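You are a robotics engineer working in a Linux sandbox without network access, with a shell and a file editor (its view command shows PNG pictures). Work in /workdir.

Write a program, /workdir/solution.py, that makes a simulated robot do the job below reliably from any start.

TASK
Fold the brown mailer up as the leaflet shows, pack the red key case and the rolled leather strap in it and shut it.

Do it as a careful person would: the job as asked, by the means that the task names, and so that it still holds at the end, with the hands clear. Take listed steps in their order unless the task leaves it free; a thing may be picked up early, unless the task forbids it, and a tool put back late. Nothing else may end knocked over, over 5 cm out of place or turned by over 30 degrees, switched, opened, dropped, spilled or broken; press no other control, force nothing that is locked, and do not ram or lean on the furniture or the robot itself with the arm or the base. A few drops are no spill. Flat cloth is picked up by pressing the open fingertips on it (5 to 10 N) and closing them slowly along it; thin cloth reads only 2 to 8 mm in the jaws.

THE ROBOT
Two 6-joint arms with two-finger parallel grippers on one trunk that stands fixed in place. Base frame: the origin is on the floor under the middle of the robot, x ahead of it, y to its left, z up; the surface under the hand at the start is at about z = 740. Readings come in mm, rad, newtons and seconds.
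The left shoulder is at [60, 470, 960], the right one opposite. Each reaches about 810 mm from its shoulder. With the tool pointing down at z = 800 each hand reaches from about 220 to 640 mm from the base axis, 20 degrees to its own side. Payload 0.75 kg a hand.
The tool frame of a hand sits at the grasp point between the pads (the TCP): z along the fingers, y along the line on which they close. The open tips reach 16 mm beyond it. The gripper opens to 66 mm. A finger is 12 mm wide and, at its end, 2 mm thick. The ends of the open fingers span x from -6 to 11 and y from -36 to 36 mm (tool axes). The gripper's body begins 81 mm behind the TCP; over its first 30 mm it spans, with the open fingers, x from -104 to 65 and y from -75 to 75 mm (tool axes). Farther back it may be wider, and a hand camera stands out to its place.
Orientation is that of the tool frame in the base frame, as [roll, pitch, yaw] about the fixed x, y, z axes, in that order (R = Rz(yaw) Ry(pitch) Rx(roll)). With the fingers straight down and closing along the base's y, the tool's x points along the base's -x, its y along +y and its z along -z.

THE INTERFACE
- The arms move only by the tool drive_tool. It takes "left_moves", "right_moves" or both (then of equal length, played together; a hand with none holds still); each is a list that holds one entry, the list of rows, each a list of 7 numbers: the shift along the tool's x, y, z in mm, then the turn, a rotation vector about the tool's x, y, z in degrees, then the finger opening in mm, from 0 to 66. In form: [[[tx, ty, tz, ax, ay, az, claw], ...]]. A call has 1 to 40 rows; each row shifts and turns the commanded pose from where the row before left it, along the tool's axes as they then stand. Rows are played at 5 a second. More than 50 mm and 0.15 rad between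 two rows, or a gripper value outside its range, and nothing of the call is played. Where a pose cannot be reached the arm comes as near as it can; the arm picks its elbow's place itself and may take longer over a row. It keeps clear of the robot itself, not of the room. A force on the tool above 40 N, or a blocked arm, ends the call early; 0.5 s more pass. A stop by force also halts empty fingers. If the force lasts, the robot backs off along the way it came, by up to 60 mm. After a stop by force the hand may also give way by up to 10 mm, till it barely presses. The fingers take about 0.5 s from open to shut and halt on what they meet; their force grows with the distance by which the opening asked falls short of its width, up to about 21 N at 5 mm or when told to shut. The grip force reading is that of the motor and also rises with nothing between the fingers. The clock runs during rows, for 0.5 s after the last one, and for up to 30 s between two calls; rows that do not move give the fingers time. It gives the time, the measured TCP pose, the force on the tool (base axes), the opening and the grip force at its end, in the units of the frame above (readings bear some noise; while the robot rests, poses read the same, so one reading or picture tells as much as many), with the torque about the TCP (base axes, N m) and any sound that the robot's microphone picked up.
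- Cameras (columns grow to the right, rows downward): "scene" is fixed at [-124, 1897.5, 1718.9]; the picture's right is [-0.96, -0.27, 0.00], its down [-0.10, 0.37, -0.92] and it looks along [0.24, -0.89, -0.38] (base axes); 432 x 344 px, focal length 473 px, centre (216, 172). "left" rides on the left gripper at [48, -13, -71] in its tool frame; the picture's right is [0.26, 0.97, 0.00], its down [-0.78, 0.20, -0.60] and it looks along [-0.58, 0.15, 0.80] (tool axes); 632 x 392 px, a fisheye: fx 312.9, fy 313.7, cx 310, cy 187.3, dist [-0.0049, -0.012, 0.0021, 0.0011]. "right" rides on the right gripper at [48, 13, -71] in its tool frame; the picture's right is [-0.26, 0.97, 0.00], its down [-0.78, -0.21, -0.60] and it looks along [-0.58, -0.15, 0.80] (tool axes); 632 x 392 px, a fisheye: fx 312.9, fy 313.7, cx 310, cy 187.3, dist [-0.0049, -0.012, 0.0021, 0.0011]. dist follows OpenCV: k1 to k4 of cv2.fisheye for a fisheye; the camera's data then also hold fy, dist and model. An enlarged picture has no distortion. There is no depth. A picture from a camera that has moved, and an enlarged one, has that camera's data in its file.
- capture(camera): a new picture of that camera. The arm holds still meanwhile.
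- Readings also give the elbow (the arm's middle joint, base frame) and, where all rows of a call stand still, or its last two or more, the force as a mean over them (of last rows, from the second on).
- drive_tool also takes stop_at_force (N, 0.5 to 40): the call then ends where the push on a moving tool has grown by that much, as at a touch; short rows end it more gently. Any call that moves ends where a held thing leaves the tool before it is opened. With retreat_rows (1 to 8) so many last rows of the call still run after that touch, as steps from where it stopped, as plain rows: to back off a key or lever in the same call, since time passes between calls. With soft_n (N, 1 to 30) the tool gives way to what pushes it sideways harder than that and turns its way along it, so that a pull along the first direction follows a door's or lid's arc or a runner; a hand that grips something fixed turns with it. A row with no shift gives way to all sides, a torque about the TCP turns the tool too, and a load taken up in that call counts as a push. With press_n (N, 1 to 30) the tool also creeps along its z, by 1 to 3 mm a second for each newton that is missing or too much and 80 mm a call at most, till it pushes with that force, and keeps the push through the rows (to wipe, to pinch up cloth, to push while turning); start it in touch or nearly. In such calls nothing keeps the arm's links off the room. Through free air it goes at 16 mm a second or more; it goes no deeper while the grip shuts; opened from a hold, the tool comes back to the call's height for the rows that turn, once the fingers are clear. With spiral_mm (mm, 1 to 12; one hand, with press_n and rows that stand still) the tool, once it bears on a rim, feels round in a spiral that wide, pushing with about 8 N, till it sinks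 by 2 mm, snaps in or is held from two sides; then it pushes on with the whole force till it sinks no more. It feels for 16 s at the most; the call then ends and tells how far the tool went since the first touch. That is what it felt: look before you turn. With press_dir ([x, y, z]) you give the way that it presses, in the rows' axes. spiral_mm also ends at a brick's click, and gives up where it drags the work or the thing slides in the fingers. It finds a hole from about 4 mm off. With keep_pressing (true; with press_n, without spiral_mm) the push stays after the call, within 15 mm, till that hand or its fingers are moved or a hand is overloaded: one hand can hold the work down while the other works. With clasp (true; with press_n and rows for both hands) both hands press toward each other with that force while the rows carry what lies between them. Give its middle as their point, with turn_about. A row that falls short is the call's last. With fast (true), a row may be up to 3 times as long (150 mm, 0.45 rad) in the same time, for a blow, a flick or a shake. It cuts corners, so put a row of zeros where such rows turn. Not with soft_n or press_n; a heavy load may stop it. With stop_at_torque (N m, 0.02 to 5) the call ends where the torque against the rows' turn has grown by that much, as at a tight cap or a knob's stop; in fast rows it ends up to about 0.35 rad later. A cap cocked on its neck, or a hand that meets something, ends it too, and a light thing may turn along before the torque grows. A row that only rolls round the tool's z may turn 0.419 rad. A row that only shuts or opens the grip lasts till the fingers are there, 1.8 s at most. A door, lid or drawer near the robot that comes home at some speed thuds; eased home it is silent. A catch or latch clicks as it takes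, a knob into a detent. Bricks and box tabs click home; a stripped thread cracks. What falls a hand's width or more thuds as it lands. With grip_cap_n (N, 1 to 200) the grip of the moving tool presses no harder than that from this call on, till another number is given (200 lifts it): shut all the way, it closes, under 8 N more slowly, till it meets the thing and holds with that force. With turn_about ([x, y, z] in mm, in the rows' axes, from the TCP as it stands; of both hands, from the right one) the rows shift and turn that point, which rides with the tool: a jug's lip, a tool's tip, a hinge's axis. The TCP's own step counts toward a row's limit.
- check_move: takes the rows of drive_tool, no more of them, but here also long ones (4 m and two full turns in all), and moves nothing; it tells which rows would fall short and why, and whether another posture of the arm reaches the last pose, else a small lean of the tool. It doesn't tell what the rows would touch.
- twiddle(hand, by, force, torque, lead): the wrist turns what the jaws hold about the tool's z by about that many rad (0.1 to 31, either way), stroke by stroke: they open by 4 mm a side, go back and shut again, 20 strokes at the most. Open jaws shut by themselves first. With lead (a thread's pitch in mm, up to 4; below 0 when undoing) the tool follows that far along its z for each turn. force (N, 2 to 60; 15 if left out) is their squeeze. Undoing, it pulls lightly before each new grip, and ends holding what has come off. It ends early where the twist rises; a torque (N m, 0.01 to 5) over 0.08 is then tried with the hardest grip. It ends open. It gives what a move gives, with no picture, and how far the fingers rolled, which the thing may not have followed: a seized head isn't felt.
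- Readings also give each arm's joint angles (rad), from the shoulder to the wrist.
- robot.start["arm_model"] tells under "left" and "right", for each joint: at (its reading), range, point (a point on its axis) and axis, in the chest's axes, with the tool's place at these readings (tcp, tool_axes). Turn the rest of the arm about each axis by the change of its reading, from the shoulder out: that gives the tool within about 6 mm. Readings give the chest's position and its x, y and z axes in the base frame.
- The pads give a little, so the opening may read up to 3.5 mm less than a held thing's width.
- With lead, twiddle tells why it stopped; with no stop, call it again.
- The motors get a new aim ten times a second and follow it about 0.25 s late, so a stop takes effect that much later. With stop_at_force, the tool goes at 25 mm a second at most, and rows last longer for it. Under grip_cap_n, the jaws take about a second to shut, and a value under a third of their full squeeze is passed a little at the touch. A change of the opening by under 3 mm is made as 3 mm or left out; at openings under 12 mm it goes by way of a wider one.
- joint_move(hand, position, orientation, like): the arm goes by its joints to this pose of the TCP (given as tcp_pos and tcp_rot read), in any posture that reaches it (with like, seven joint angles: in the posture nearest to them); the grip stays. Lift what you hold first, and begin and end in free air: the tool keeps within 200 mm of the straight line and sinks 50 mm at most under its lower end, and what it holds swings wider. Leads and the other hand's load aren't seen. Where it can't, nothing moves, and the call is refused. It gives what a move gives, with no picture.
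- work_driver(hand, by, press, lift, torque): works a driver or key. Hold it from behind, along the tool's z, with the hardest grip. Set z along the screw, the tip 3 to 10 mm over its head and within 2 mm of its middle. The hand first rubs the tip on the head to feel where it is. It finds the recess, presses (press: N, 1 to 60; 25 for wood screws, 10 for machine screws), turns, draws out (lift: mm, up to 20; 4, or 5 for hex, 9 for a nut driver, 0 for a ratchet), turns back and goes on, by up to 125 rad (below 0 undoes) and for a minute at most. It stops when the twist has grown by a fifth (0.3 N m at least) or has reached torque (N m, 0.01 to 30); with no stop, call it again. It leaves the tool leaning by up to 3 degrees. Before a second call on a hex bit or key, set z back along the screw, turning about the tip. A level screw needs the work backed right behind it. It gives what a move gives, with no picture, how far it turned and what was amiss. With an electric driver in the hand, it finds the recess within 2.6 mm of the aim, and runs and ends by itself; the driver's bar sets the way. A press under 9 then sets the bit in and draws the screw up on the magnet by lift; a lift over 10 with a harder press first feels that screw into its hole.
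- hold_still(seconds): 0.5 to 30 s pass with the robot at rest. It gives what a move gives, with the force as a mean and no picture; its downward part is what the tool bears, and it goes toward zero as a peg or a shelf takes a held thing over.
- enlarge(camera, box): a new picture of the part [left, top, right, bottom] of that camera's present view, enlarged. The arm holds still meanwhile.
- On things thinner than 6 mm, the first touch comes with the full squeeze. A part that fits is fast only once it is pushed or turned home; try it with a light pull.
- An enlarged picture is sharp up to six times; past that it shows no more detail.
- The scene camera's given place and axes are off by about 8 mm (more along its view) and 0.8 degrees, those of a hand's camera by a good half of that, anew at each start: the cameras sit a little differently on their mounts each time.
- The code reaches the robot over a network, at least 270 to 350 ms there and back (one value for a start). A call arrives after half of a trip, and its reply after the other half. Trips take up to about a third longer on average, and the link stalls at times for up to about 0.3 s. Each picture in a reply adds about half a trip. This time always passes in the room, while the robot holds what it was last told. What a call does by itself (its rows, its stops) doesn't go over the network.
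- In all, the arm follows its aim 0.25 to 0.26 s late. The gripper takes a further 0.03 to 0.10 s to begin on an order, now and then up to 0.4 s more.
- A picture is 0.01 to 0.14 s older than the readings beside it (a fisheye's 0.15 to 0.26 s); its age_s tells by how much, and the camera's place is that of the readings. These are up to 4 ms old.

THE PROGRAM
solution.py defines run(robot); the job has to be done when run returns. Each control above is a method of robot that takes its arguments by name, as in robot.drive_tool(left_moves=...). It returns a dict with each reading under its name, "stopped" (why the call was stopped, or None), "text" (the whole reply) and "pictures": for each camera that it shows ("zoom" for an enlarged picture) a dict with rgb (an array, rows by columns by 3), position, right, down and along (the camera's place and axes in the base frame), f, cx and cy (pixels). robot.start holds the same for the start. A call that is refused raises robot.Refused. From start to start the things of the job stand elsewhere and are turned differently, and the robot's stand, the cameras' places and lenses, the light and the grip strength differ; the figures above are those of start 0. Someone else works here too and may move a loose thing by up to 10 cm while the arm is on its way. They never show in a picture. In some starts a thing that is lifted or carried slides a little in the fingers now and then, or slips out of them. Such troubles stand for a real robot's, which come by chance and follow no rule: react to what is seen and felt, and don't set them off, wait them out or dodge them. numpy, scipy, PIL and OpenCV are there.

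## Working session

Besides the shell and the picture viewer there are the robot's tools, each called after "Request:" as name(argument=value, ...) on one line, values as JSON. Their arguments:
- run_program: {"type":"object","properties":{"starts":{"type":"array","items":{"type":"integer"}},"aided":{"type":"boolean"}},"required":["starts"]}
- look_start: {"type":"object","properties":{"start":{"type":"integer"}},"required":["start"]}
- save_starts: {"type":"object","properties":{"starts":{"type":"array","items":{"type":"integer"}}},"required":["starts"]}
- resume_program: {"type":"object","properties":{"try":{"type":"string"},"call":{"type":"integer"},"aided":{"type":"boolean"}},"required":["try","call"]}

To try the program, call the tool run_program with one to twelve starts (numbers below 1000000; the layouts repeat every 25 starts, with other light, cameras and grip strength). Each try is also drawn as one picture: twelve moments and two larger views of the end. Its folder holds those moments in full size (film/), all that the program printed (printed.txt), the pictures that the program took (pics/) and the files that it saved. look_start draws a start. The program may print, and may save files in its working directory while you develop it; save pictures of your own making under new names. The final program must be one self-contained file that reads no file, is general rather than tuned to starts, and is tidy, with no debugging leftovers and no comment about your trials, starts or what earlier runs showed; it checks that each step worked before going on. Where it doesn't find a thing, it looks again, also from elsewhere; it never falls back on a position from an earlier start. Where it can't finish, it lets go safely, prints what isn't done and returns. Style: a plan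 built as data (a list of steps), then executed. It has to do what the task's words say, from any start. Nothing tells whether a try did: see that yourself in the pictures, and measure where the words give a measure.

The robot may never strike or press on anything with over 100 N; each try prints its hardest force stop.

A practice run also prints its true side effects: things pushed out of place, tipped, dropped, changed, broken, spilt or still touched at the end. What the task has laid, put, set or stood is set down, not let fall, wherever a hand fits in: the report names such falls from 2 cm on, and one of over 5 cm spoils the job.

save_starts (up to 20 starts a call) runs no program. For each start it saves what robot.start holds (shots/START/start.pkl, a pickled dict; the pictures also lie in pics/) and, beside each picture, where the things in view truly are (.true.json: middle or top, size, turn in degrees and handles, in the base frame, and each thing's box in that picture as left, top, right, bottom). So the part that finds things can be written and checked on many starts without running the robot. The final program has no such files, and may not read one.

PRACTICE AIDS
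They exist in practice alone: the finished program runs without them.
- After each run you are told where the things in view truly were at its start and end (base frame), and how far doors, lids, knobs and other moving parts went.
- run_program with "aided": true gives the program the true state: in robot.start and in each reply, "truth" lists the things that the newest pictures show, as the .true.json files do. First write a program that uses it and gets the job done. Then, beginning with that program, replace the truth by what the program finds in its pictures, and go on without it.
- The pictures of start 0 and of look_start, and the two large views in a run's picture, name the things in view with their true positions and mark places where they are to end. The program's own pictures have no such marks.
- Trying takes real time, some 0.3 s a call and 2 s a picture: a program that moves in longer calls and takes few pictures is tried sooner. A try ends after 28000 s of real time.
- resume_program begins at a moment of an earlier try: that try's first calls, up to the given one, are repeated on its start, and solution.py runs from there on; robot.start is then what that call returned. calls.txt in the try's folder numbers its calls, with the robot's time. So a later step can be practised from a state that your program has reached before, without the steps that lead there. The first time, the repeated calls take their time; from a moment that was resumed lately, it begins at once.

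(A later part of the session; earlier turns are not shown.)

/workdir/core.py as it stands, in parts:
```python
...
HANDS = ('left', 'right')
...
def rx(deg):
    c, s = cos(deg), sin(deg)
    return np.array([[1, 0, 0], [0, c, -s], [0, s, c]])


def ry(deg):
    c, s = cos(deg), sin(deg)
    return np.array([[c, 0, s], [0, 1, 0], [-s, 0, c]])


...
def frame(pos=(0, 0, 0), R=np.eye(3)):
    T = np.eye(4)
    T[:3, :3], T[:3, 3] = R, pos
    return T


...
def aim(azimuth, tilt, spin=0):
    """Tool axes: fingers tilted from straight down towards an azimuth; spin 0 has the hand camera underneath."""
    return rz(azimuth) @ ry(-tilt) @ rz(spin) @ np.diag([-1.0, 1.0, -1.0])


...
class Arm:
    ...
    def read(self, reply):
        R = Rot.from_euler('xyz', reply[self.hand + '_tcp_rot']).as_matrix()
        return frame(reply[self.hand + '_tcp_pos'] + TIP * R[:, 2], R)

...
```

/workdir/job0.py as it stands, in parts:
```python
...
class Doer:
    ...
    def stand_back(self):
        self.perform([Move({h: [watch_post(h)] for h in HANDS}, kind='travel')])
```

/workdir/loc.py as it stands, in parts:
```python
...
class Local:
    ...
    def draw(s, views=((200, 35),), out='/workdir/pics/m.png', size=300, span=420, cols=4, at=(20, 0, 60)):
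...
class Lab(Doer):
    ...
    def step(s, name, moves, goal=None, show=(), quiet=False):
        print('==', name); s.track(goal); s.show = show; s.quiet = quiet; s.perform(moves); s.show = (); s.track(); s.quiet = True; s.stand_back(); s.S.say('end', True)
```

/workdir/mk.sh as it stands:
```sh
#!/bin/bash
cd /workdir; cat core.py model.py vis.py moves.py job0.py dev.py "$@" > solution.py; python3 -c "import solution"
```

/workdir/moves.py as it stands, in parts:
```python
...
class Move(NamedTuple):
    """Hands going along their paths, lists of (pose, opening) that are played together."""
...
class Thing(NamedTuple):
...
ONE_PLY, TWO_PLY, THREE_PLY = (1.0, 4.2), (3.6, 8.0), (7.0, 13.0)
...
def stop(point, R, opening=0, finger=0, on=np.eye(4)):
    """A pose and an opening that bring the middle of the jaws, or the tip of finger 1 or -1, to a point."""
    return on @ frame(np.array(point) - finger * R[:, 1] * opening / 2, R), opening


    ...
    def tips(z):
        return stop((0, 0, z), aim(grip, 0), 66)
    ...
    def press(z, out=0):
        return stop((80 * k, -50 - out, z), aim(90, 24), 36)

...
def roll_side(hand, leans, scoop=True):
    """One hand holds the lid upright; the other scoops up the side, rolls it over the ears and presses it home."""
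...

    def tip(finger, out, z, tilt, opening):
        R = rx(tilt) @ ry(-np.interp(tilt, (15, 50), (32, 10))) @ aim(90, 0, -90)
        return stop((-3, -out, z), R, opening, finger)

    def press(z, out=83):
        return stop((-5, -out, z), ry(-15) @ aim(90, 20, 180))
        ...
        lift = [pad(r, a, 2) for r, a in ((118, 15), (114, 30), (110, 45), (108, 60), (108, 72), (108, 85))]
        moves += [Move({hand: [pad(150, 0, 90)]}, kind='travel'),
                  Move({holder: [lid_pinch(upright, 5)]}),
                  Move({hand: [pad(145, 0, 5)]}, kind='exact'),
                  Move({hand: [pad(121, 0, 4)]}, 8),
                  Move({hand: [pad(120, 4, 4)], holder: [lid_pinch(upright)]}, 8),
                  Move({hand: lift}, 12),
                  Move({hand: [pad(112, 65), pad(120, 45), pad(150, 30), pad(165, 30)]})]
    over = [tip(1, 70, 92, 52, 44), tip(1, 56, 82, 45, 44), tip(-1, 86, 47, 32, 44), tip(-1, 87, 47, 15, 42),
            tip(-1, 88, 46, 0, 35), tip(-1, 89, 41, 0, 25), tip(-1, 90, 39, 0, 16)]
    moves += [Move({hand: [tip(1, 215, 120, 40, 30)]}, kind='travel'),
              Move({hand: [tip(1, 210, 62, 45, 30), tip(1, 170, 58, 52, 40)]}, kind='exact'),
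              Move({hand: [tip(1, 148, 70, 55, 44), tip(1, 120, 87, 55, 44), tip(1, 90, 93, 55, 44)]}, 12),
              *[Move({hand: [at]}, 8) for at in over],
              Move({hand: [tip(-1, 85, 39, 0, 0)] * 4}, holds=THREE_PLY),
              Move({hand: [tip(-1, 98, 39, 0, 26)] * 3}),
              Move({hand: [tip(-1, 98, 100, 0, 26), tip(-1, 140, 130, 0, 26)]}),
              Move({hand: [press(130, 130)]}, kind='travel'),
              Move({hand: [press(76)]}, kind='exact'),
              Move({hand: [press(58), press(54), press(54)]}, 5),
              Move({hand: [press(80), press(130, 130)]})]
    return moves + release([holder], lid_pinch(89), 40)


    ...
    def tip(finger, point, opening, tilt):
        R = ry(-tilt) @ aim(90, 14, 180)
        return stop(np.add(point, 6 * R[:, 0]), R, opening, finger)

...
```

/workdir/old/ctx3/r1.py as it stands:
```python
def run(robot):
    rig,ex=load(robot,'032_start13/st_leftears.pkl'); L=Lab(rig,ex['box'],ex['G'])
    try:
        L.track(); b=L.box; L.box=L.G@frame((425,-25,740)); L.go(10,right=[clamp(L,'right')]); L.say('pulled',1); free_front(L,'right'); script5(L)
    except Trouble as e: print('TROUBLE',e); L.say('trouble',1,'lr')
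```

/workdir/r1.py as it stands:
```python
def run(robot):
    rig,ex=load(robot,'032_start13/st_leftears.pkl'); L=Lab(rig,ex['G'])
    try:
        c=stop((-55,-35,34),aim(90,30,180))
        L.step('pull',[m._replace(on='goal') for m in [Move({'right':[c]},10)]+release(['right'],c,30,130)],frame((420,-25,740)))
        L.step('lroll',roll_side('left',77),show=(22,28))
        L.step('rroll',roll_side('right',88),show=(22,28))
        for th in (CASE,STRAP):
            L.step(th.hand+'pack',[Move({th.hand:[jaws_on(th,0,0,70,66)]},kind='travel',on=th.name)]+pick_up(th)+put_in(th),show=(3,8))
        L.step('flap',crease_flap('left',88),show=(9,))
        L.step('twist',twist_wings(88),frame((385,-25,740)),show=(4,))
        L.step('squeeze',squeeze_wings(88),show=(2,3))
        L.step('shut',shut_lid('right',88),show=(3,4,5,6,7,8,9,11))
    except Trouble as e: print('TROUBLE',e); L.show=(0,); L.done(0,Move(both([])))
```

```bash
cd /workdir && cat runs/045_start13/log.txt | cut -c1-200 | tail -20; grep -c . runs/045_start13/calls.txt; ls runs/045_start13/pics
```

```text
[195 432s] lroll 5t box(420 -28 1)y0t0  |l e(-2 1 2) F(-4 1 3) w59.6
[196 434s] lroll 6p box(421 -30 8)y0t5 Router=5 |r e(1 -1 2) F(1 1 4) w2.0
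[200 439s] lroll 7e box(421 -30 8)y0t5  |l e(-2 0 -1) F(2 -1 1) w59.6
[201 441s] lroll 8p box(421 -30 8)y0t5  |l e(-1 1 -2) F(-4 3 4) w59.6
[202 443s] lroll 9p box(421 -29 1)y0t0 Linner=2 Louter=6 Ltop=3 Router=1 |l e(-1 1 -3) F(3 0 -5) w60.0 |r e(1 -1 2) F(2 0 -5) w2.0
[203 447s] lroll 10p box(423 -31 1)y1t0 Linner=6 Louter=76 Ltop=7 |l e(3 3 -1) F(-6 8 1) w59.6
[204 450s] lroll 11p box(422 -30 1)y1t1 Linner=1 Louter=35 Ltop=1 |l e(-2 2 -2) F(9 -4 -5) w59.6
[205 452s] lroll 12t box(423 -30 2)y0t1  |l e(-3 1 -3) F(8 -4 -5) w29.6
[207 455s] lroll 13e box(423 -29 2)y0t1 Louter=41 front~81 |l e(-1 -1 0) F(-4 2 0) w39.6
[208 458s] lroll 14p box(423 -29 2)y0t1 Louter=87 Ltop=3 |l e(2 1 0) F(-6 5 3) w43.6
[209 459s] lroll 15p box(425 -32 2)y1t2 Linner=9 Louter=91 Ltop=12 |l e(6 5 1) F(-5 8 4) w43.6
[210 461s] lroll 16p box(426 -34 2)y1t1 LbackE=98 Linner=12 Ltop=44 |l e(8 7 1) F(-2 6 0) w43.6
[211 463s] lroll 17p box(425 -34 2)y1t1 Linner=9 Ltop=71 |l e(5 1 6) F(-4 6 6) w43.6
[212 465s] lroll 18p box(424 -33 2)y1t1 Linner=17 Ltop=87 |l e(3 -3 6) F(-3 7 5) w43.6
[213 467s] lroll 19p box(424 -33 2)y1t1 Linner=35 Ltop=90 |l e(2 -6 7) F(-4 8 6) w35.2
[214 468s] lroll 20p box(423 -33 3)y1t1 LbackE=96 Linner=54 front~84 |l e(3 -6 8) F(6 -10 -1) w24.4
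  TEXT 215 ['stopped in row 2 (left hand): the held thing left the tool; the commanded pose is now the measured one']
[216 472s] lroll 21p box(424 -34 2)y0t1 LbackE=91 LfrontE=90 Linner=78 Ltop=87 |l e(4 -7 9) F(-5 8 9) w14.8
[218 474s] lroll 22p box(423 -33 2)y0t1 LbackE=89 Linner=79 Louter=89 |l e(3 -8 9) F(5 -9 0) w14.4
[219 474s] lroll 0p box(423 -32 2)y0t1  |l e(3 -8 9) F(5 -9 0) w14.4 |r e(3 -3 5) F(0 0 -1) w2.0
219
227_zoom.json
227_zoom.png
228_left.json
228_left.png
229_right.json
229_right.png
264_zoom.json
264_zoom.png
265_zoom.json
265_zoom.png
```

```bash
cd /workdir && python3 - <<'E'
s=open('moves.py').read()
a=s.index("    def tip(finger, out, z, tilt, opening):"); b=s.index("    def press(z, out=83)")
s=s[:a]+'''    def tips(out, z, tilt, opening):
        R = rx(tilt) @ ry(-np.interp(tilt, (18, 50), (30, 10))) @ aim(90, 0, -90)
        return stop((np.interp(z, (25, 60), (8, 0)), -out, z), R, opening, 1)

'''+s[b:]
a=s.index("    over = [tip(1, 70"); b=s.index("              Move({hand: [press(130, 130)]}, kind='travel'),")
s=s[:a]+'''    over = [tips(69, 110, 50, 56), tips(52, 97, 47, 58), tips(42, 79, 33, 59), tips(39, 60, 18, 54), tips(44.5, 41, 5, 46),
            tips(54, 28, 0, 36.5), tips(62, 20, 0, 28.5)]
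    moves += [Move({hand: [tips(225, 120, 40, 30)]}, kind='travel'),
              Move({hand: [tips(215, 66, 45, 30), tips(190, 62, 50, 36)]}, kind='exact'),
              Move({hand: [tips(154, 92, 55, 44), tips(119, 109, 55, 50), tips(90, 113, 55, 54)]}, 12),
              *[Move({hand: [at]}, 8) for at in over],
              Move({hand: [tips(85, 23, 0, 0)] * 4}),
              Move({hand: [tips(77, 22, 0, 16)] * 2 + [tips(85, 24, 0, 0)] * 4}, holds=THREE_PLY),
              Move({hand: [tips(72, 24, 0, 26)] * 3}),
              Move({hand: [tips(72, 100, 0, 26), tips(115, 130, 0, 26)]}),
'''+s[b:]
open('moves.py','w').write(s)
E
cat > l2.py <<'E'
exec(open('loc.py').read())
S=Local(frame((420,-25,740)),angles={'back':86,'front':83,**{h+' '+w+' ear':95 for h in HANDS for w in ('back','front')}})
try:
    L=Lab(S); L.quiet=True; L.stand_back(); L.step('l',roll_side('left',86),show=(14,15,16,17,18,19,20,21),quiet=True)
finally: S.draw(((180,10),),cols=5,size=280,at=(0,90,60))
E
python3 l2.py 2>&1 | cut -c1-230
python3 - <<'E'
s=open('/workdir/r1.py').read()
s=s.replace("032_start13/st_leftears","045_start13/st_pull"); s='\n'.join(l for l in s.split('\n') if "'pull'" not in l and 'c=stop' not in l); s=s.replace("(22,28)","(23,29)")
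open('/workdir/r1.py','w').write(s)
E
./mk.sh r1.py
```

```text
== l
end       [417 -25   0] y-0 t0 front=83 back=86 LfrontE=90 LbackE=90 Louter=90 Ltop=90 Linner=90 RfrontE=95 RbackE=95 |  | 
```

Request:
resume_program(try="045_start13", call=186, aided=true)

```text
start 13: the program ran to its end; ended at 555 s after 69 calls; force stops 0; side effects: order box lid is still touched; order box right inner is still touched; picture: runs/046_start13/film.png
truly, at the start (base frame, mm): brown mailer middle [320.0, -93.0, 741.0], turned -85.0 degrees; red key case middle [383.0, -435.0, 748.0], turned 19.0 degrees; brown mailer inside top [324.0, -93.0, 743.0], turned -85.0 degrees; rolled leather strap middle [370.0, 283.0, 751.0], turned -90.0 degrees; brown mailer right inner wall middle [337.0, -281.0, 741.0], turned to 0.0 degrees (shut 90.0, open 0.0); brown mailer right wall top middle [334.0, -247.0, 741.0], turned to 0.0 degrees (shut 90.0, open 0.0); brown mailer right outer wall middle [331.0, -213.0, 741.0], turned to -0.0 degrees (shut 90.0, open 0.0); brown mailer right back ear middle [414.0, -193.0, 741.0], turned to 0.0 degrees (shut 90.0, open 0.0); brown mailer left back ear middle [393.0, 23.0, 741.0], turned to 0.0 degrees (shut 90.0, open 0.0); brown mailer left outer wall middle [308.0, 26.0, 741.0], turned to -0.0 degrees (shut 90.0, open 0.0); brown mailer left wall top middle [305.0, 61.0, 741.0], turned to 0.0 degrees (shut 90.0, open 0.0); brown mailer right front ear middle [246.0, -209.0, 741.0], turned to -0.0 degrees (shut 90.0, open 0.0); brown mailer left inner wall middle [302.0, 95.0, 741.0], turned to 0.0 degrees (shut 90.0, open 0.0); brown mailer left lid wing middle [479.0, 23.0, 741.0], turned to 0.0 degrees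 (shut 90.0, open 0.0); brown mailer back wall middle [405.0, -85.0, 741.0], turned to -0.0 degrees (shut 90.0, open 0.0); brown mailer left front ear middle [226.0, 7.0, 741.0], turned to -0.0 degrees (shut 90.0, open 0.0)
truly, at the end (base frame, mm): brown mailer middle [424.0, -28.0, 743.0], turned -90.0 degrees; red key case middle [383.0, -435.0, 748.0], turned 19.0 degrees; rolled leather strap middle [370.0, 283.0, 751.0], turned -90.0 degrees; brown mailer right wall top middle [421.0, -112.0, 807.0], turned to 78.3 degrees (shut 90.0, open 0.0); brown mailer right inner wall middle [421.0, -78.0, 808.0], turned to 11.2 degrees (shut 90.0, open 0.0); brown mailer left lid wing middle [479.0, 72.0, 861.0], turned to 0.2 degrees (shut 90.0, open 0.0); brown mailer right outer wall middle [422.0, -116.0, 775.0], turned to 90.5 degrees (shut 90.0, open 0.0); brown mailer right back ear middle [454.0, -111.0, 776.0], turned to 94.5 degrees (shut 90.0, open 0.0); brown mailer right front ear middle [388.0, -111.0, 775.0], turned to 94.2 degrees (shut 90.0, open 0.0); brown mailer left inner wall middle [422.0, 68.0, 806.0], turned to 64.1 degrees (shut 90.0, open 0.0); brown mailer left back ear middle [455.0, 57.0, 776.0], turned to 89.5 degrees (shut 90.0, open 0.0); brown mailer lid middle [478.0, -28.0, 861.0], turned to 1.6 degrees (shut 90.0, open 0.0); brown mailer right lid wing middle [477.0, -128.0, 861.0], turned to 0.1 degrees (shut 90.0, open 0.0); brown mailer left wall top middle [423.0, 99.0, 796.0], turned to 51.5 degrees (shut 90.0, open 0.0); brown mailer left outer wall middle [424.0, 80.0, 768.0], turned to 51.0 degrees (shut 90.0, open 0.0); brown mailer back wall middle [478.0, -28.0, 777.0], turned to 87.2 degrees (shut 90.0, open 0.0)
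truly, parts that move: brown mailer right inner wall turns from 90 (shut) to 0 (open) degrees: 0 at the start, 0 to 13.6 on the way, 11.2 at the end; brown mailer right wall top turns from 90 (shut) to 0 (open) degrees: 0 at the start, 0 to 78.3 on the way, 78.3 at the end; brown mailer right outer wall turns from 90 (shut) to 0 (open) degrees: -0 at the start, -0 to 90.5 on the way, 90.5 at the end; brown mailer right back ear turns from 90 (shut) to 0 (open) degrees: 0 at the start, 0 to 94.6 on the way, 94.5 at the end; brown mailer left back ear turns from 90 (shut) to 0 (open) degrees: 0 at the start, 0 to 95.6 on the way, 89.5 at the end; brown mailer left outer wall turns from 90 (shut) to 0 (open) degrees: -0 at the start, -0 to 90.6 on the way, 51 at the end; brown mailer left wall top turns from 90 (shut) to 0 (open) degrees: 0 at the start, 0 to 91.3 on the way, 51.5 at the end; brown mailer right front ear turns from 90 (shut) to 0 (open) degrees: -0 at the start, -0 to 94.5 on the way, 94.2 at the end
saved lroll at call 232
TROUBLE the arm was stopped: out of reach
```

```bash
cd /workdir && cat runs/046_start13/log.txt | tail -80
```

```text
[187 414s] lroll 0t box(422 -26 0)y0t0 LfrontE=95 RbackE=95 RfrontE=94  case[ -37. -407.    8.] y19 t0 strap[-50. 311.  11.] y-90 t0 back~78 front~83 lid~78 |r e(0 2 1) F(-9 -1 3) w50.0
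[191 420s] lroll 1e box(422 -26 0)y0t0  |r e(-1 0 0) F(-8 -1 4) w50.0
[192 422s] lroll 2p box(422 -26 0)y0t0 LbackE=96 |r e(0 0 0) F(-8 -4 4) w50.0
[193 424s] lroll 3p box(422 -27 1)y0t0  back~76 lid~76 |r e(2 1 1) F(-8 -2 4) w2.0
[194 426s] lroll 4p box(421 -28 1)y0t0 lid=2 back~89 lid~92 |r e(1 0 1) F(8 3 -5) w2.0
[195 432s] lroll 5t box(421 -28 1)y0t0  |l e(-3 2 1) F(-5 1 2) w59.6
[196 434s] lroll 6p box(420 -28 8)y0t5 Router=5 |r e(1 1 1) F(2 1 5) w2.0
[198 437s] lroll 7e box(420 -28 8)y0t5  |l e(0 -1 1) F(-2 2 3) w59.6
[199 439s] lroll 8p box(420 -28 8)y0t5  |l e(0 -1 -1) F(-5 4 4) w59.6
[200 440s] lroll 9p box(421 -28 1)y0t0 Linner=3 Louter=7 Ltop=4 Router=1 |l e(1 -1 -1) F(2 -1 -7) w59.6 |r e(2 0 1) F(0 -1 -5) w2.0
[201 444s] lroll 10p box(422 -29 1)y1t0 Linner=6 Louter=77 Ltop=7 |l e(2 3 1) F(-7 7 0) w60.0
[202 447s] lroll 11p box(422 -28 1)y1t1 Linner=1 Louter=36 Ltop=1 |l e(0 1 -2) F(7 -4 -5) w59.6
[203 449s] lroll 12t box(423 -28 1)y1t1  |l e(-1 0 -1) F(8 -4 -4) w29.6
[206 453s] lroll 13e box(423 -28 2)y0t1  front~81 |l e(-1 -1 0) F(5 -3 -5) w35.6
[207 457s] lroll 14p box(424 -28 2)y1t2 Linner=3 Louter=86 Ltop=4 |l e(1 3 1) F(-6 5 5) w53.6
[208 458s] lroll 15p box(424 -28 2)y1t2 Linner=9 Louter=90 Ltop=11 |l e(3 5 1) F(-6 6 4) w56.4
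[209 460s] lroll 16p box(424 -29 2)y1t2 Linner=14 Ltop=32 |l e(5 4 4) F(-5 7 5) w56.8
[210 462s] lroll 17p box(425 -29 2)y1t2 Ltop=60 |l e(5 2 5) F(-5 6 5) w59.6
[211 464s] lroll 18p box(424 -29 2)y1t2 Linner=12 Ltop=85 |l e(3 -2 7) F(-4 7 5) w53.6
[212 466s] lroll 19p box(425 -31 2)y0t1 Linner=34 Ltop=88 front~83 |l e(2 -5 7) F(-5 8 3) w46.0
[213 468s] lroll 20p box(426 -32 3)y0t1 Linner=54 Ltop=90 |l e(2 -6 6) F(-4 8 4) w36.0
[214 470s] lroll 21p box(426 -31 3)y0t1 LbackE=92 LfrontE=90 Linner=67 Louter=89 Ltop=91 |l e(2 -4 4) F(-1 0 3) w28.8
[215 472s] lroll 22p box(426 -29 3)y0t1 LbackE=90 Linner=110 Ltop=70 back~92 |l e(2 -3 4) F(4 -9 -4) w8.4
[217 474s] lroll 23p box(425 -28 3)y0t1 lid=1 |l e(1 -2 3) F(4 -6 -6) w8.4
[218 476s] lroll 24p box(426 -28 3)y0t2  front~81 |l e(1 -1 3) F(4 -6 -5) w26.4
[219 479s] lroll 25p box(426 -28 3)y0t2  |l e(2 -1 3) F(6 -9 -4) w26.4
[220 484s] lroll 26t box(426 -28 3)y0t2  |l e(2 -1 3) F(9 -7 -3) w0.0
[223 488s] lroll 27e box(426 -28 4)y1t2 LfrontE=87 Linner=64 Louter=52 Ltop=49 |l e(0 0 1) F(-5 7 2) w0.0
[224 490s] lroll 28p box(425 -29 4)y0t2 LfrontE=101 Louter=56 Ltop=52 lid=2 front~83 |l e(3 -6 13) F(-4 4 15) w0.0
[226 492s] lroll 29p box(425 -30 4)y0t2 LfrontE=94 Louter=52 |l e(1 3 -1) F(6 -4 -4) w0.0
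[227 495s] lroll 30p box(423 -29 0)y0t0  back~81 lid~82 |r e(1 -1 -1) F(-7 -2 3) w40.0
[228 497s] lroll 31p box(423 -29 0)y0t0  |r e(1 0 1) F(9 1 -7) w40.0
[230 503s] lroll_end 0t box(423 -29 0)y0t0  |l e(2 1 1) F(5 -4 -3) w66.0 |r e(0 -1 1) F(8 5 -1) w66.0
[233 509s] rroll 0t box(423 -29 0)y0t0  |l e(-2 -2 -2) F(-7 1 4) w50.0
[235 511s] rroll 1e box(423 -29 0)y0t0  |l e(1 0 0) F(4 -2 -6) w50.0
[236 514s] rroll 2p box(423 -29 0)y0t0  |l e(0 -1 1) F(-8 4 4) w50.0
[237 516s] rroll 3p box(420 -28 1)y0t0 lid=4 back~84 lid~88 |l e(2 -2 2) F(-7 4 5) w2.0
[238 518s] rroll 4p box(421 -27 1)y0t0  back~87 lid~90 |l e(1 -1 2) F(9 -4 -5) w2.0
[239 524s] rroll 5t box(421 -27 1)y0t0  |r e(-1 -1 0) F(0 0 4) w60.0
[240 525s] rroll 6p box(422 -27 8)y0t5 lid=2 |l e(1 -1 2) F(0 -1 5) w2.0
[242 528s] rroll 7e box(422 -27 8)y0t5  |r e(0 0 0) F(-7 -3 4) w60.0
[243 530s] rroll 8p box(422 -27 8)y0t5  |r e(0 -1 1) F(-6 -2 4) w60.0
[244 532s] rroll 9p box(422 -27 1)y0t0 Rinner=3 Router=7 Rtop=4 |r e(1 0 2) F(1 1 -7) w60.0 |l e(1 0 2) F(-1 1 -4) w2.0
[245 536s] rroll 10p box(422 -26 1)y-1t0 Rinner=6 Router=77 Rtop=7 |r e(2 -2 -1) F(-7 -5 2) w60.0
[246 538s] rroll 11p box(423 -27 1)y0t1 Rinner=1 Router=36 Rtop=1 back~89 |r e(2 1 0) F(8 3 -4) w60.0
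[247 540s] rroll 12t box(424 -27 1)y0t1  front~81 |r e(0 0 0) F(9 1 -4) w30.0
[249 544s] rroll 13e box(424 -28 2)y0t1  |r e(0 0 0) F(-5 -1 4) w36.0
[250 547s] rroll 14p box(424 -28 2)y0t2 Rinner=3 Router=86 Rtop=4 |r e(2 -2 -1) F(-6 -5 4) w53.6
[251 549s] rroll 15p box(424 -27 2)y0t2 Rinner=10 Router=90 Rtop=12 |r e(4 -4 -1) F(-1 -2 -5) w56.8
[252 550s] rroll 16p box(425 -27 2)y0t2 Rinner=14 Rtop=35 |r e(6 -3 2) F(-4 -5 5) w56.8
[253 552s] rroll 17p box(425 -27 2)y0t2 Rtop=64 |r e(6 -2 3) F(-3 -4 3) w59.6
  TEXT 254 ["right hand out of reach, approached as far as the arm can: row 3 (row 3: the arm can't take that pose from this posture; short by 4.0 mm and 0.052 rad)"]
[255 554s] rroll 0p box(424 -28 2)y0t2 Rinner=11 Rtop=78 |l e(2 -2 6) F(1 0 -3) w2.0 |r e(0 0 0) F(-5 -6 6) w54.0
```

```bash
cd /workdir && cat moves.py
```

```text
# ---------------------------------------------------------------- the moves
# Poses are given in the mailer's frame (u towards the lid, v to the left, z up) as for the right hand, and are
# mirrored for the left one.

class Move(NamedTuple):
    """Hands going along their paths, lists of (pose, opening) that are played together."""
    paths: dict
    pace: float = 25.0             # mm a row
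    kind: str = 'plain'            # a 'travel' may change the arm's posture; an 'exact' move is corrected at its end
    holds: tuple = ()              # the range in which the opening has to read at the end
    on: str = 'mailer'             # the frame that the poses are given in


class Look(NamedTuple):
    """Some hands take a fresh look at the mailer from where they are."""
    hands: tuple


class Thing(NamedTuple):
    name: str
    hand: str
    length: float
    width: float
    height: float
    grip: float                    # how far above its underside the fingertips take it
    aside: float                   # how far to its hand's side it lies in the mailer


CASE = Thing('key case', 'right', 85, 46, 16, 7, 37)
STRAP = Thing('leather strap', 'left', 54, 54, 22, 10, 32)
ONE_PLY, TWO_PLY, THREE_PLY = (1.0, 4.2), (3.6, 8.0), (7.0, 13.0)
TOWARDS = {'back': 1, 'front': -1}


def stop(point, R, opening=0, finger=0, on=np.eye(4)):
    """A pose and an opening that bring the middle of the jaws, or the tip of finger 1 or -1, to a point."""
    return on @ frame(np.array(point) - finger * R[:, 1] * opening / 2, R), opening


def backed(at, distance, opening=None):
    """A stop, drawn back along the fingers."""
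    return at[0] @ frame((0, 0, -distance)), at[1] if opening is None else opening


def both(path):
    return {h: path for h in HANDS}


def about(point, R):
    return frame(point, R) @ frame(np.negative(point))


def grasp(hands, at, opening, reach, holds=ONE_PLY, far=110):
    """Comes along the fingers' line and shuts them at a stop."""
    def path(*stops):
        return {h: list(stops) for h in hands}
    return [Move(path(backed(at, far, opening)), kind='travel'),
            Move(path(backed(at, reach, opening)), kind='exact'),
            Move(path(backed(at, 0, opening)), 12),
            Move(path(*[at] * 4), holds=holds)]


def release(hands, at, opening, far=110):
    return [Move({h: [at] + [backed(at, 0, opening)] * 3 for h in hands}, 10),
            Move({h: [backed(at, far, opening)] for h in hands})]


def drag_blank(grip):
    """Two fingertips press on the floor panel and take the blank along."""
    def tips(z):
        return stop((0, 0, z), aim(grip, 0), 66)
    return [Move({'right': [tips(90)]}, kind='travel'), Move({'right': [tips(12)]}, kind='exact'),
            Move({'right': [tips(-2)]}, 6), Move({'right': [tips(-2)]}, 8, on='goal'),
            Move({'right': [tips(15)]}, 8, on='goal'), Move({'right': [tips(110)]}, on='goal')]


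def lift_ear(hand, wall):
    """One hand holds the flat wall down; a pad of the other is pinned on the ear's edge and takes it up."""
    k, holder = TOWARDS[wall], OTHER[hand]

    def press(z, out=0):
        return stop((80 * k, -50 - out, z), aim(90, 24), 36)

    def pad(radius, angle, z=0):
        return stop((80 * k, -85 - radius * cos(angle), z + radius * sin(angle)), aim(90, 12, -90 * k), 30, -k)
    arc = [pad(r, a, 1) for r, a in ((35, 0), (35, 15), (37, 30), (41, 45), (44, 60), (45, 75), (44, 86))]
    return [Move({holder: [press(90, 20)], hand: [pad(70, 0, 90)]}, kind='travel'),
            Move({holder: [press(12)], hand: [pad(57, 0, 12)]}),
            Move({holder: [press(-7)]}, 8),
            Move({hand: [pad(56, 0, 5)]}, kind='exact'),
            Move({hand: [pad(54, 0, -1), pad(35, 0, -1)]}, 4),
            Move({hand: arc}, 8),
            Move({hand: [pad(50, 70), pad(62, 55), pad(75, 55, 40), pad(110, 20, 90)]}),
            Move({holder: [press(15), press(90, 20), press(120, 80)]})]


def wall_pinch(wall, angle, ear, height=44, out=16, slant=22, lead=0):
    """The jaws on a wall's ear (or, higher up, on the lid and its wing), coming from the side."""
    k, name = TOWARDS[wall], 'right %s ear' % wall
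    R = folded({wall: angle + lead, name: ear})[name][:3, :3] @ aim(90 + k * slant, 90, -90 * k)
    return stop(carry(folded({wall: angle, name: ear})[name], (k * (54 + height), -85 - out, CARD / 2)), R)


def raise_wall(wall):
    """Both hands pinch the wall's ears and fold it far over, so that it springs back to about upright."""
    def sweep(start, end):
        angles = np.linspace(start, end, 6)[1:]
        ears = np.interp(angles, (15, 60, 90, 120, 150, 170), (44, 25, 0, -22, -36, -42))
        return both([wall_pinch(wall, a, e) for a, e in zip(angles, ears)])
    flat, upright = wall_pinch(wall, 0, 44, lead=15), wall_pinch(wall, 90, 0)
    moves = grasp(HANDS, flat, 22, 45, far=90)[:-1]
    moves += [Move(both([wall_pinch(wall, 8, 44, lead=7)] * 4), holds=ONE_PLY), Move(sweep(8, 90), 14)]
    after = [Move(both([upright]), 14), Move(sweep(90, 140), 14), Move(sweep(140, 153), 14, holds=ONE_PLY),
             Move(sweep(153, 90), 14)] + release(HANDS, upright, 30, 80)
    return moves + [move._replace(on='goal') for move in after]


def fold_ears(hand):
    """One hand clamps the front wall; the other hooks each ear, sweeps it in and squeezes it against its wall."""
    holder = OTHER[hand]

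    def clamp(u=-54, z=34):
        return stop((u, -35, z), aim(90, 30, 180))
    moves = grasp([holder], clamp(-57), 40, 50, far=100) + [Move({holder: [clamp(), clamp(z=31)]}, 10)]
    for k in TOWARDS.values():
        def jaws(behind, before, out, z=44):
            return stop((k * (54 + (behind + before) / 2), -85 - out, z), aim(90, 70), behind - before)
        hook = [jaws(14, 5, 35), jaws(13, -10, 34), jaws(13, -22, 26), jaws(13, -28, 14), jaws(12, -29, 0),
                jaws(8, -28, -12), jaws(4, -22, -20), jaws(2, -12, -23)]
        moves += [Move({hand: [jaws(20, 20, 75, 100)]}, kind='travel'),
                  Move({hand: [jaws(20, 20, 66)]}, kind='exact'),
                  Move({hand: [jaws(20, 20, 34)]}, 15),
                  Move({hand: hook}, 8),
                  Move({hand: [jaws(-1.5, -1.5, -23)] * 4}, holds=TWO_PLY),
                  Move({hand: [jaws(2, -12, -23), jaws(3, -26, -20), jaws(3, -32, -8), jaws(4, -32, 10)]}, 8),
                  Move({hand: [jaws(4, -32, 50), jaws(4, -32, 75, 100)]})]
    return moves + release([holder], clamp(-55), 30, 130)


def lid_pinch(angle, roll=0):
    at, opening = wall_pinch('back', angle, 0, height=95, out=-22, slant=15)
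    return about((0, -88, 0), rx(roll)) @ at, opening


def roll_side(hand, leans, scoop=True):
    """One hand holds the lid upright; the other scoops up the side, rolls it over the ears and presses it home."""
    holder, upright = OTHER[hand], 90 + (90 - leans) / 7

    def pad(radius, angle, z=0):
        return stop((-33, -88.3 - radius * cos(angle), z + radius * sin(angle)), aim(90, 35, -90), 60, -1)

    def tips(out, z, tilt, opening):
        R = rx(tilt) @ ry(-np.interp(tilt, (18, 50), (30, 10))) @ aim(90, 0, -90)
        return stop((np.interp(z, (25, 60), (8, 0)), -out, z), R, opening, 1)

    def press(z, out=83):
        return stop((-5, -out, z), ry(-15) @ aim(90, 20, 180))
    moves = grasp([holder], lid_pinch(leans), 50, 78) + [Move({holder: [lid_pinch(upright)]}, 10)]
    if scoop:
        lift = [pad(r, a, 2) for r, a in ((118, 15), (114, 30), (110, 45), (108, 60), (108, 72), (108, 85))]
        moves += [Move({hand: [pad(150, 0, 90)]}, kind='travel'),
                  Move({holder: [lid_pinch(upright, 5)]}),
                  Move({hand: [pad(145, 0, 5)]}, kind='exact'),
                  Move({hand: [pad(121, 0, 4)]}, 8),
                  Move({hand: [pad(120, 4, 4)], holder: [lid_pinch(upright)]}, 8),
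                  Move({hand: lift}, 12),
                  Move({hand: [pad(112, 65), pad(120, 45), pad(150, 30), pad(165, 30)]})]
    over = [tips(69, 110, 50, 56), tips(52, 97, 47, 58), tips(42, 79, 33, 59), tips(39, 60, 18, 54), tips(44.5, 41, 5, 46),
            tips(54, 28, 0, 36.5), tips(62, 20, 0, 28.5)]
    moves += [Move({hand: [tips(225, 120, 40, 30)]}, kind='travel'),
              Move({hand: [tips(215, 66, 45, 30), tips(190, 62, 50, 36)]}, kind='exact'),
              Move({hand: [tips(154, 92, 55, 44), tips(119, 109, 55, 50), tips(90, 113, 55, 54)]}, 12),
              *[Move({hand: [at]}, 8) for at in over],
              Move({hand: [tips(85, 23, 0, 0)] * 4}),
              Move({hand: [tips(77, 22, 0, 16)] * 2 + [tips(85, 24, 0, 0)] * 4}, holds=THREE_PLY),
              Move({hand: [tips(72, 24, 0, 26)] * 3}),
              Move({hand: [tips(72, 100, 0, 26), tips(115, 130, 0, 26)]}),
              Move({hand: [press(130, 130)]}, kind='travel'),
              Move({hand: [press(76)]}, kind='exact'),
              Move({hand: [press(58), press(54), press(54)]}, 5),
              Move({hand: [press(80), press(130, 130)]})]
    return moves + release([holder], lid_pinch(89), 40)


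def jaws_on(thing, u, v, z, opening=0, tip=0):
    """The jaws across a thing whose lowest edge is at height z, and which is tipped about its length."""
    on = frame((u, v, z + thing.width / 2 * sin(tip)), rx(-tip))
    return stop((0, 0, thing.grip), aim(0, 17, 180), opening, on=on)


def pick_up(thing):
    def at(z, opening=0):
        return {thing.hand: [jaws_on(thing, 0, 0, z, opening)]}
    holds = (thing.width - 6, thing.width + 3)
    moves = [Move(at(30, 66), kind='exact'), Move(at(0, 66), 10), Move({thing.hand: at(0)[thing.hand] * 4}, holds=holds),
             Move(at(30), 10, holds=holds)]
    return [move._replace(on=thing.name) for move in moves]


def put_in(thing):
    """Sets a thing down on its hand's side of the floor, tipped a little so that the finger clears the wall."""
    def at(u, v, z, opening=0, tip=12):
        return jaws_on(thing, u, v, z, opening, tip)
    hand, u, v, loose = thing.hand, 2.5, -thing.aside, thing.width + 6
    holds = (thing.width - 6, thing.width + 3)
    return [Move({hand: [at(-25, -170, 90, tip=0)]}, kind='travel', holds=holds),
            Move({hand: [at(-15, v, 90), at(u, v, 78)]}, 18, kind='exact', holds=holds),
            Move({hand: [at(u, v, 15)]}, 12, kind='exact'),
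            Move({hand: [at(u, v, CARD)]}, 4, holds=holds),
            Move({hand: [at(u, v, CARD, loose)] * 4}),
            Move({hand: [at(u, v, 30, loose), at(u - 8, v, 80, loose), at(-40, v - 60, 130, loose, 0)]}, 15)]


def crease_flap(hand, leans):
    """One hand holds the lid; the other pinches the flap from the side and twists it over."""
    holder = OTHER[hand]

    def pinch(angle):
        on = folded({'back': 90, 'flap': angle})['flap']
        return stop((221.4 + 34, -52, CARD / 2), aim(90, 90, -90), on=on)
    moves = grasp([holder], lid_pinch(leans), 50, 78) + [Move({holder: [lid_pinch(90)]}, 10)]
    moves += grasp([hand], pinch(0), 40, 45)
    moves += [Move({hand: [pinch(a) for a in range(15, 121, 15)]}, 14, holds=ONE_PLY),
              Move({hand: [pinch(a) for a in (105, 90, 75, 62)]}, 14)]
    return moves + release([hand], pinch(62), 24) + release([holder], lid_pinch(89), 40)


def twist_wings(leans):
    """Both hands pinch the wings and turn them towards the robot."""
    def pinch(angle, lid=90):
        on = folded({'back': lid, 'right wing': angle})['right wing']
        return stop((172, -77.3 - 30, CARD / 2), aim(110, 90, -90), on=on)
    moves = grasp(HANDS, pinch(0, leans), 40, 45, far=90)
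    after = [Move(both([pinch(a) for a in range(0, 76, 15)]), 14, holds=ONE_PLY),
             Move(both([pinch(a) for a in (60, 45, 36)]), 14)] + release(HANDS, pinch(36), 24, 80)
    return moves + [move._replace(on='goal') for move in after]


def squeeze_wings(leans):
    """Both hands sweep the wings in and squeeze them against the lid."""
    def jaws(behind, before, out):
        return stop((54 + 118 * cos(leans) + (behind + before) / 2, -77.3 - out, 120), aim(90, 80), behind - before)
    sweep = [jaws(14, -4, 40), jaws(13, -15, 33), jaws(13, -23, 24), jaws(12, -28, 13), jaws(11, -29, 0),
             jaws(8, -28, -12), jaws(4, -22, -20), jaws(2, -12, -23)]
    return [Move(both([jaws(14, 0, 110)]), kind='travel'),
            Move(both([jaws(14, 0, 62)]), kind='exact'),
            Move(both(sweep), 8),
            Move(both([jaws(-1.5, -1.5, -23)] * 4), holds=TWO_PLY),
            Move(both([jaws(2, -12, -23), jaws(3, -26, -20), jaws(3, -32, -8), jaws(4, -32, 10)]), 8),
            Move(both([jaws(4, -32, 50), jaws(4, -32, 110)]))]


def shut_lid(hand, leans):
    """One hand backs the mailer; a fingertip of the other steers the flap in, and the second presses the lid home."""
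    holder, backstop = OTHER[hand], stop((57, -15, 52), aim(118, 65))

    def tip(finger, point, opening, tilt):
        R = ry(-tilt) @ aim(90, 14, 180)
        return stop(np.add(point, 6 * R[:, 0]), R, opening, finger)

    def on(panel, u, lid, flap=0):
        return carry(folded({'back': 90, 'lid': lid, 'flap': flap})[panel], (u, 0, 0))

    def steer(lid, flap, tilt):
        return tip(-1, on('flap', 221.4 + 28, lid, flap), 48, tilt)

    def press(lid, opening, tilt):
        return tip(1, on('lid', 221.4 - 45, lid), opening, tilt)
    start = steer(leans - 90, 60, 0)
    down = [steer(a, 66 + a / 2, max(0, a / 3)) for a in np.linspace(leans - 90, 30, 4)]
    return [Move({hand: [backed(start, 60)], holder: [backed(backstop, 130)]}, kind='travel'),
            Move({hand: [backed(start, 15)], holder: [backed(backstop, 20)]}, kind='exact'),
            Move({holder: [backstop]}, 8),
            Move({hand: down}, 8),
            Move({hand: [steer(40, 100, 18), steer(47, 114, 24)]}, 6),
            Move({hand: [steer(55, 122, 28)]}, 6),
            Move({hand: [steer(63, 122, 28), steer(70, 116, 26)]}, 6),
            Move({hand: [press(75, 46, 14)]}, 5),
            Move({hand: [press(79, 62, 0), press(85, 62, 0), press(91, 62, 0)]}, 5),
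            Move({hand: [tip(1, (-6, 0, 85), 62, 0)]}, 10),
            Move({hand: [tip(1, (-40, 0, 85), 0, 0), tip(1, (-40, 0, 70), 0, 0)]}),
            Move({hand: [tip(1, (-40, 0, 60), 0, 0)] * 2}, 5),
            Move({hand: [tip(1, (-40, 0, 80), 0, 0), tip(1, (-40, -60, 170), 0, 0)], holder: [backed(backstop, 130)]})]
```

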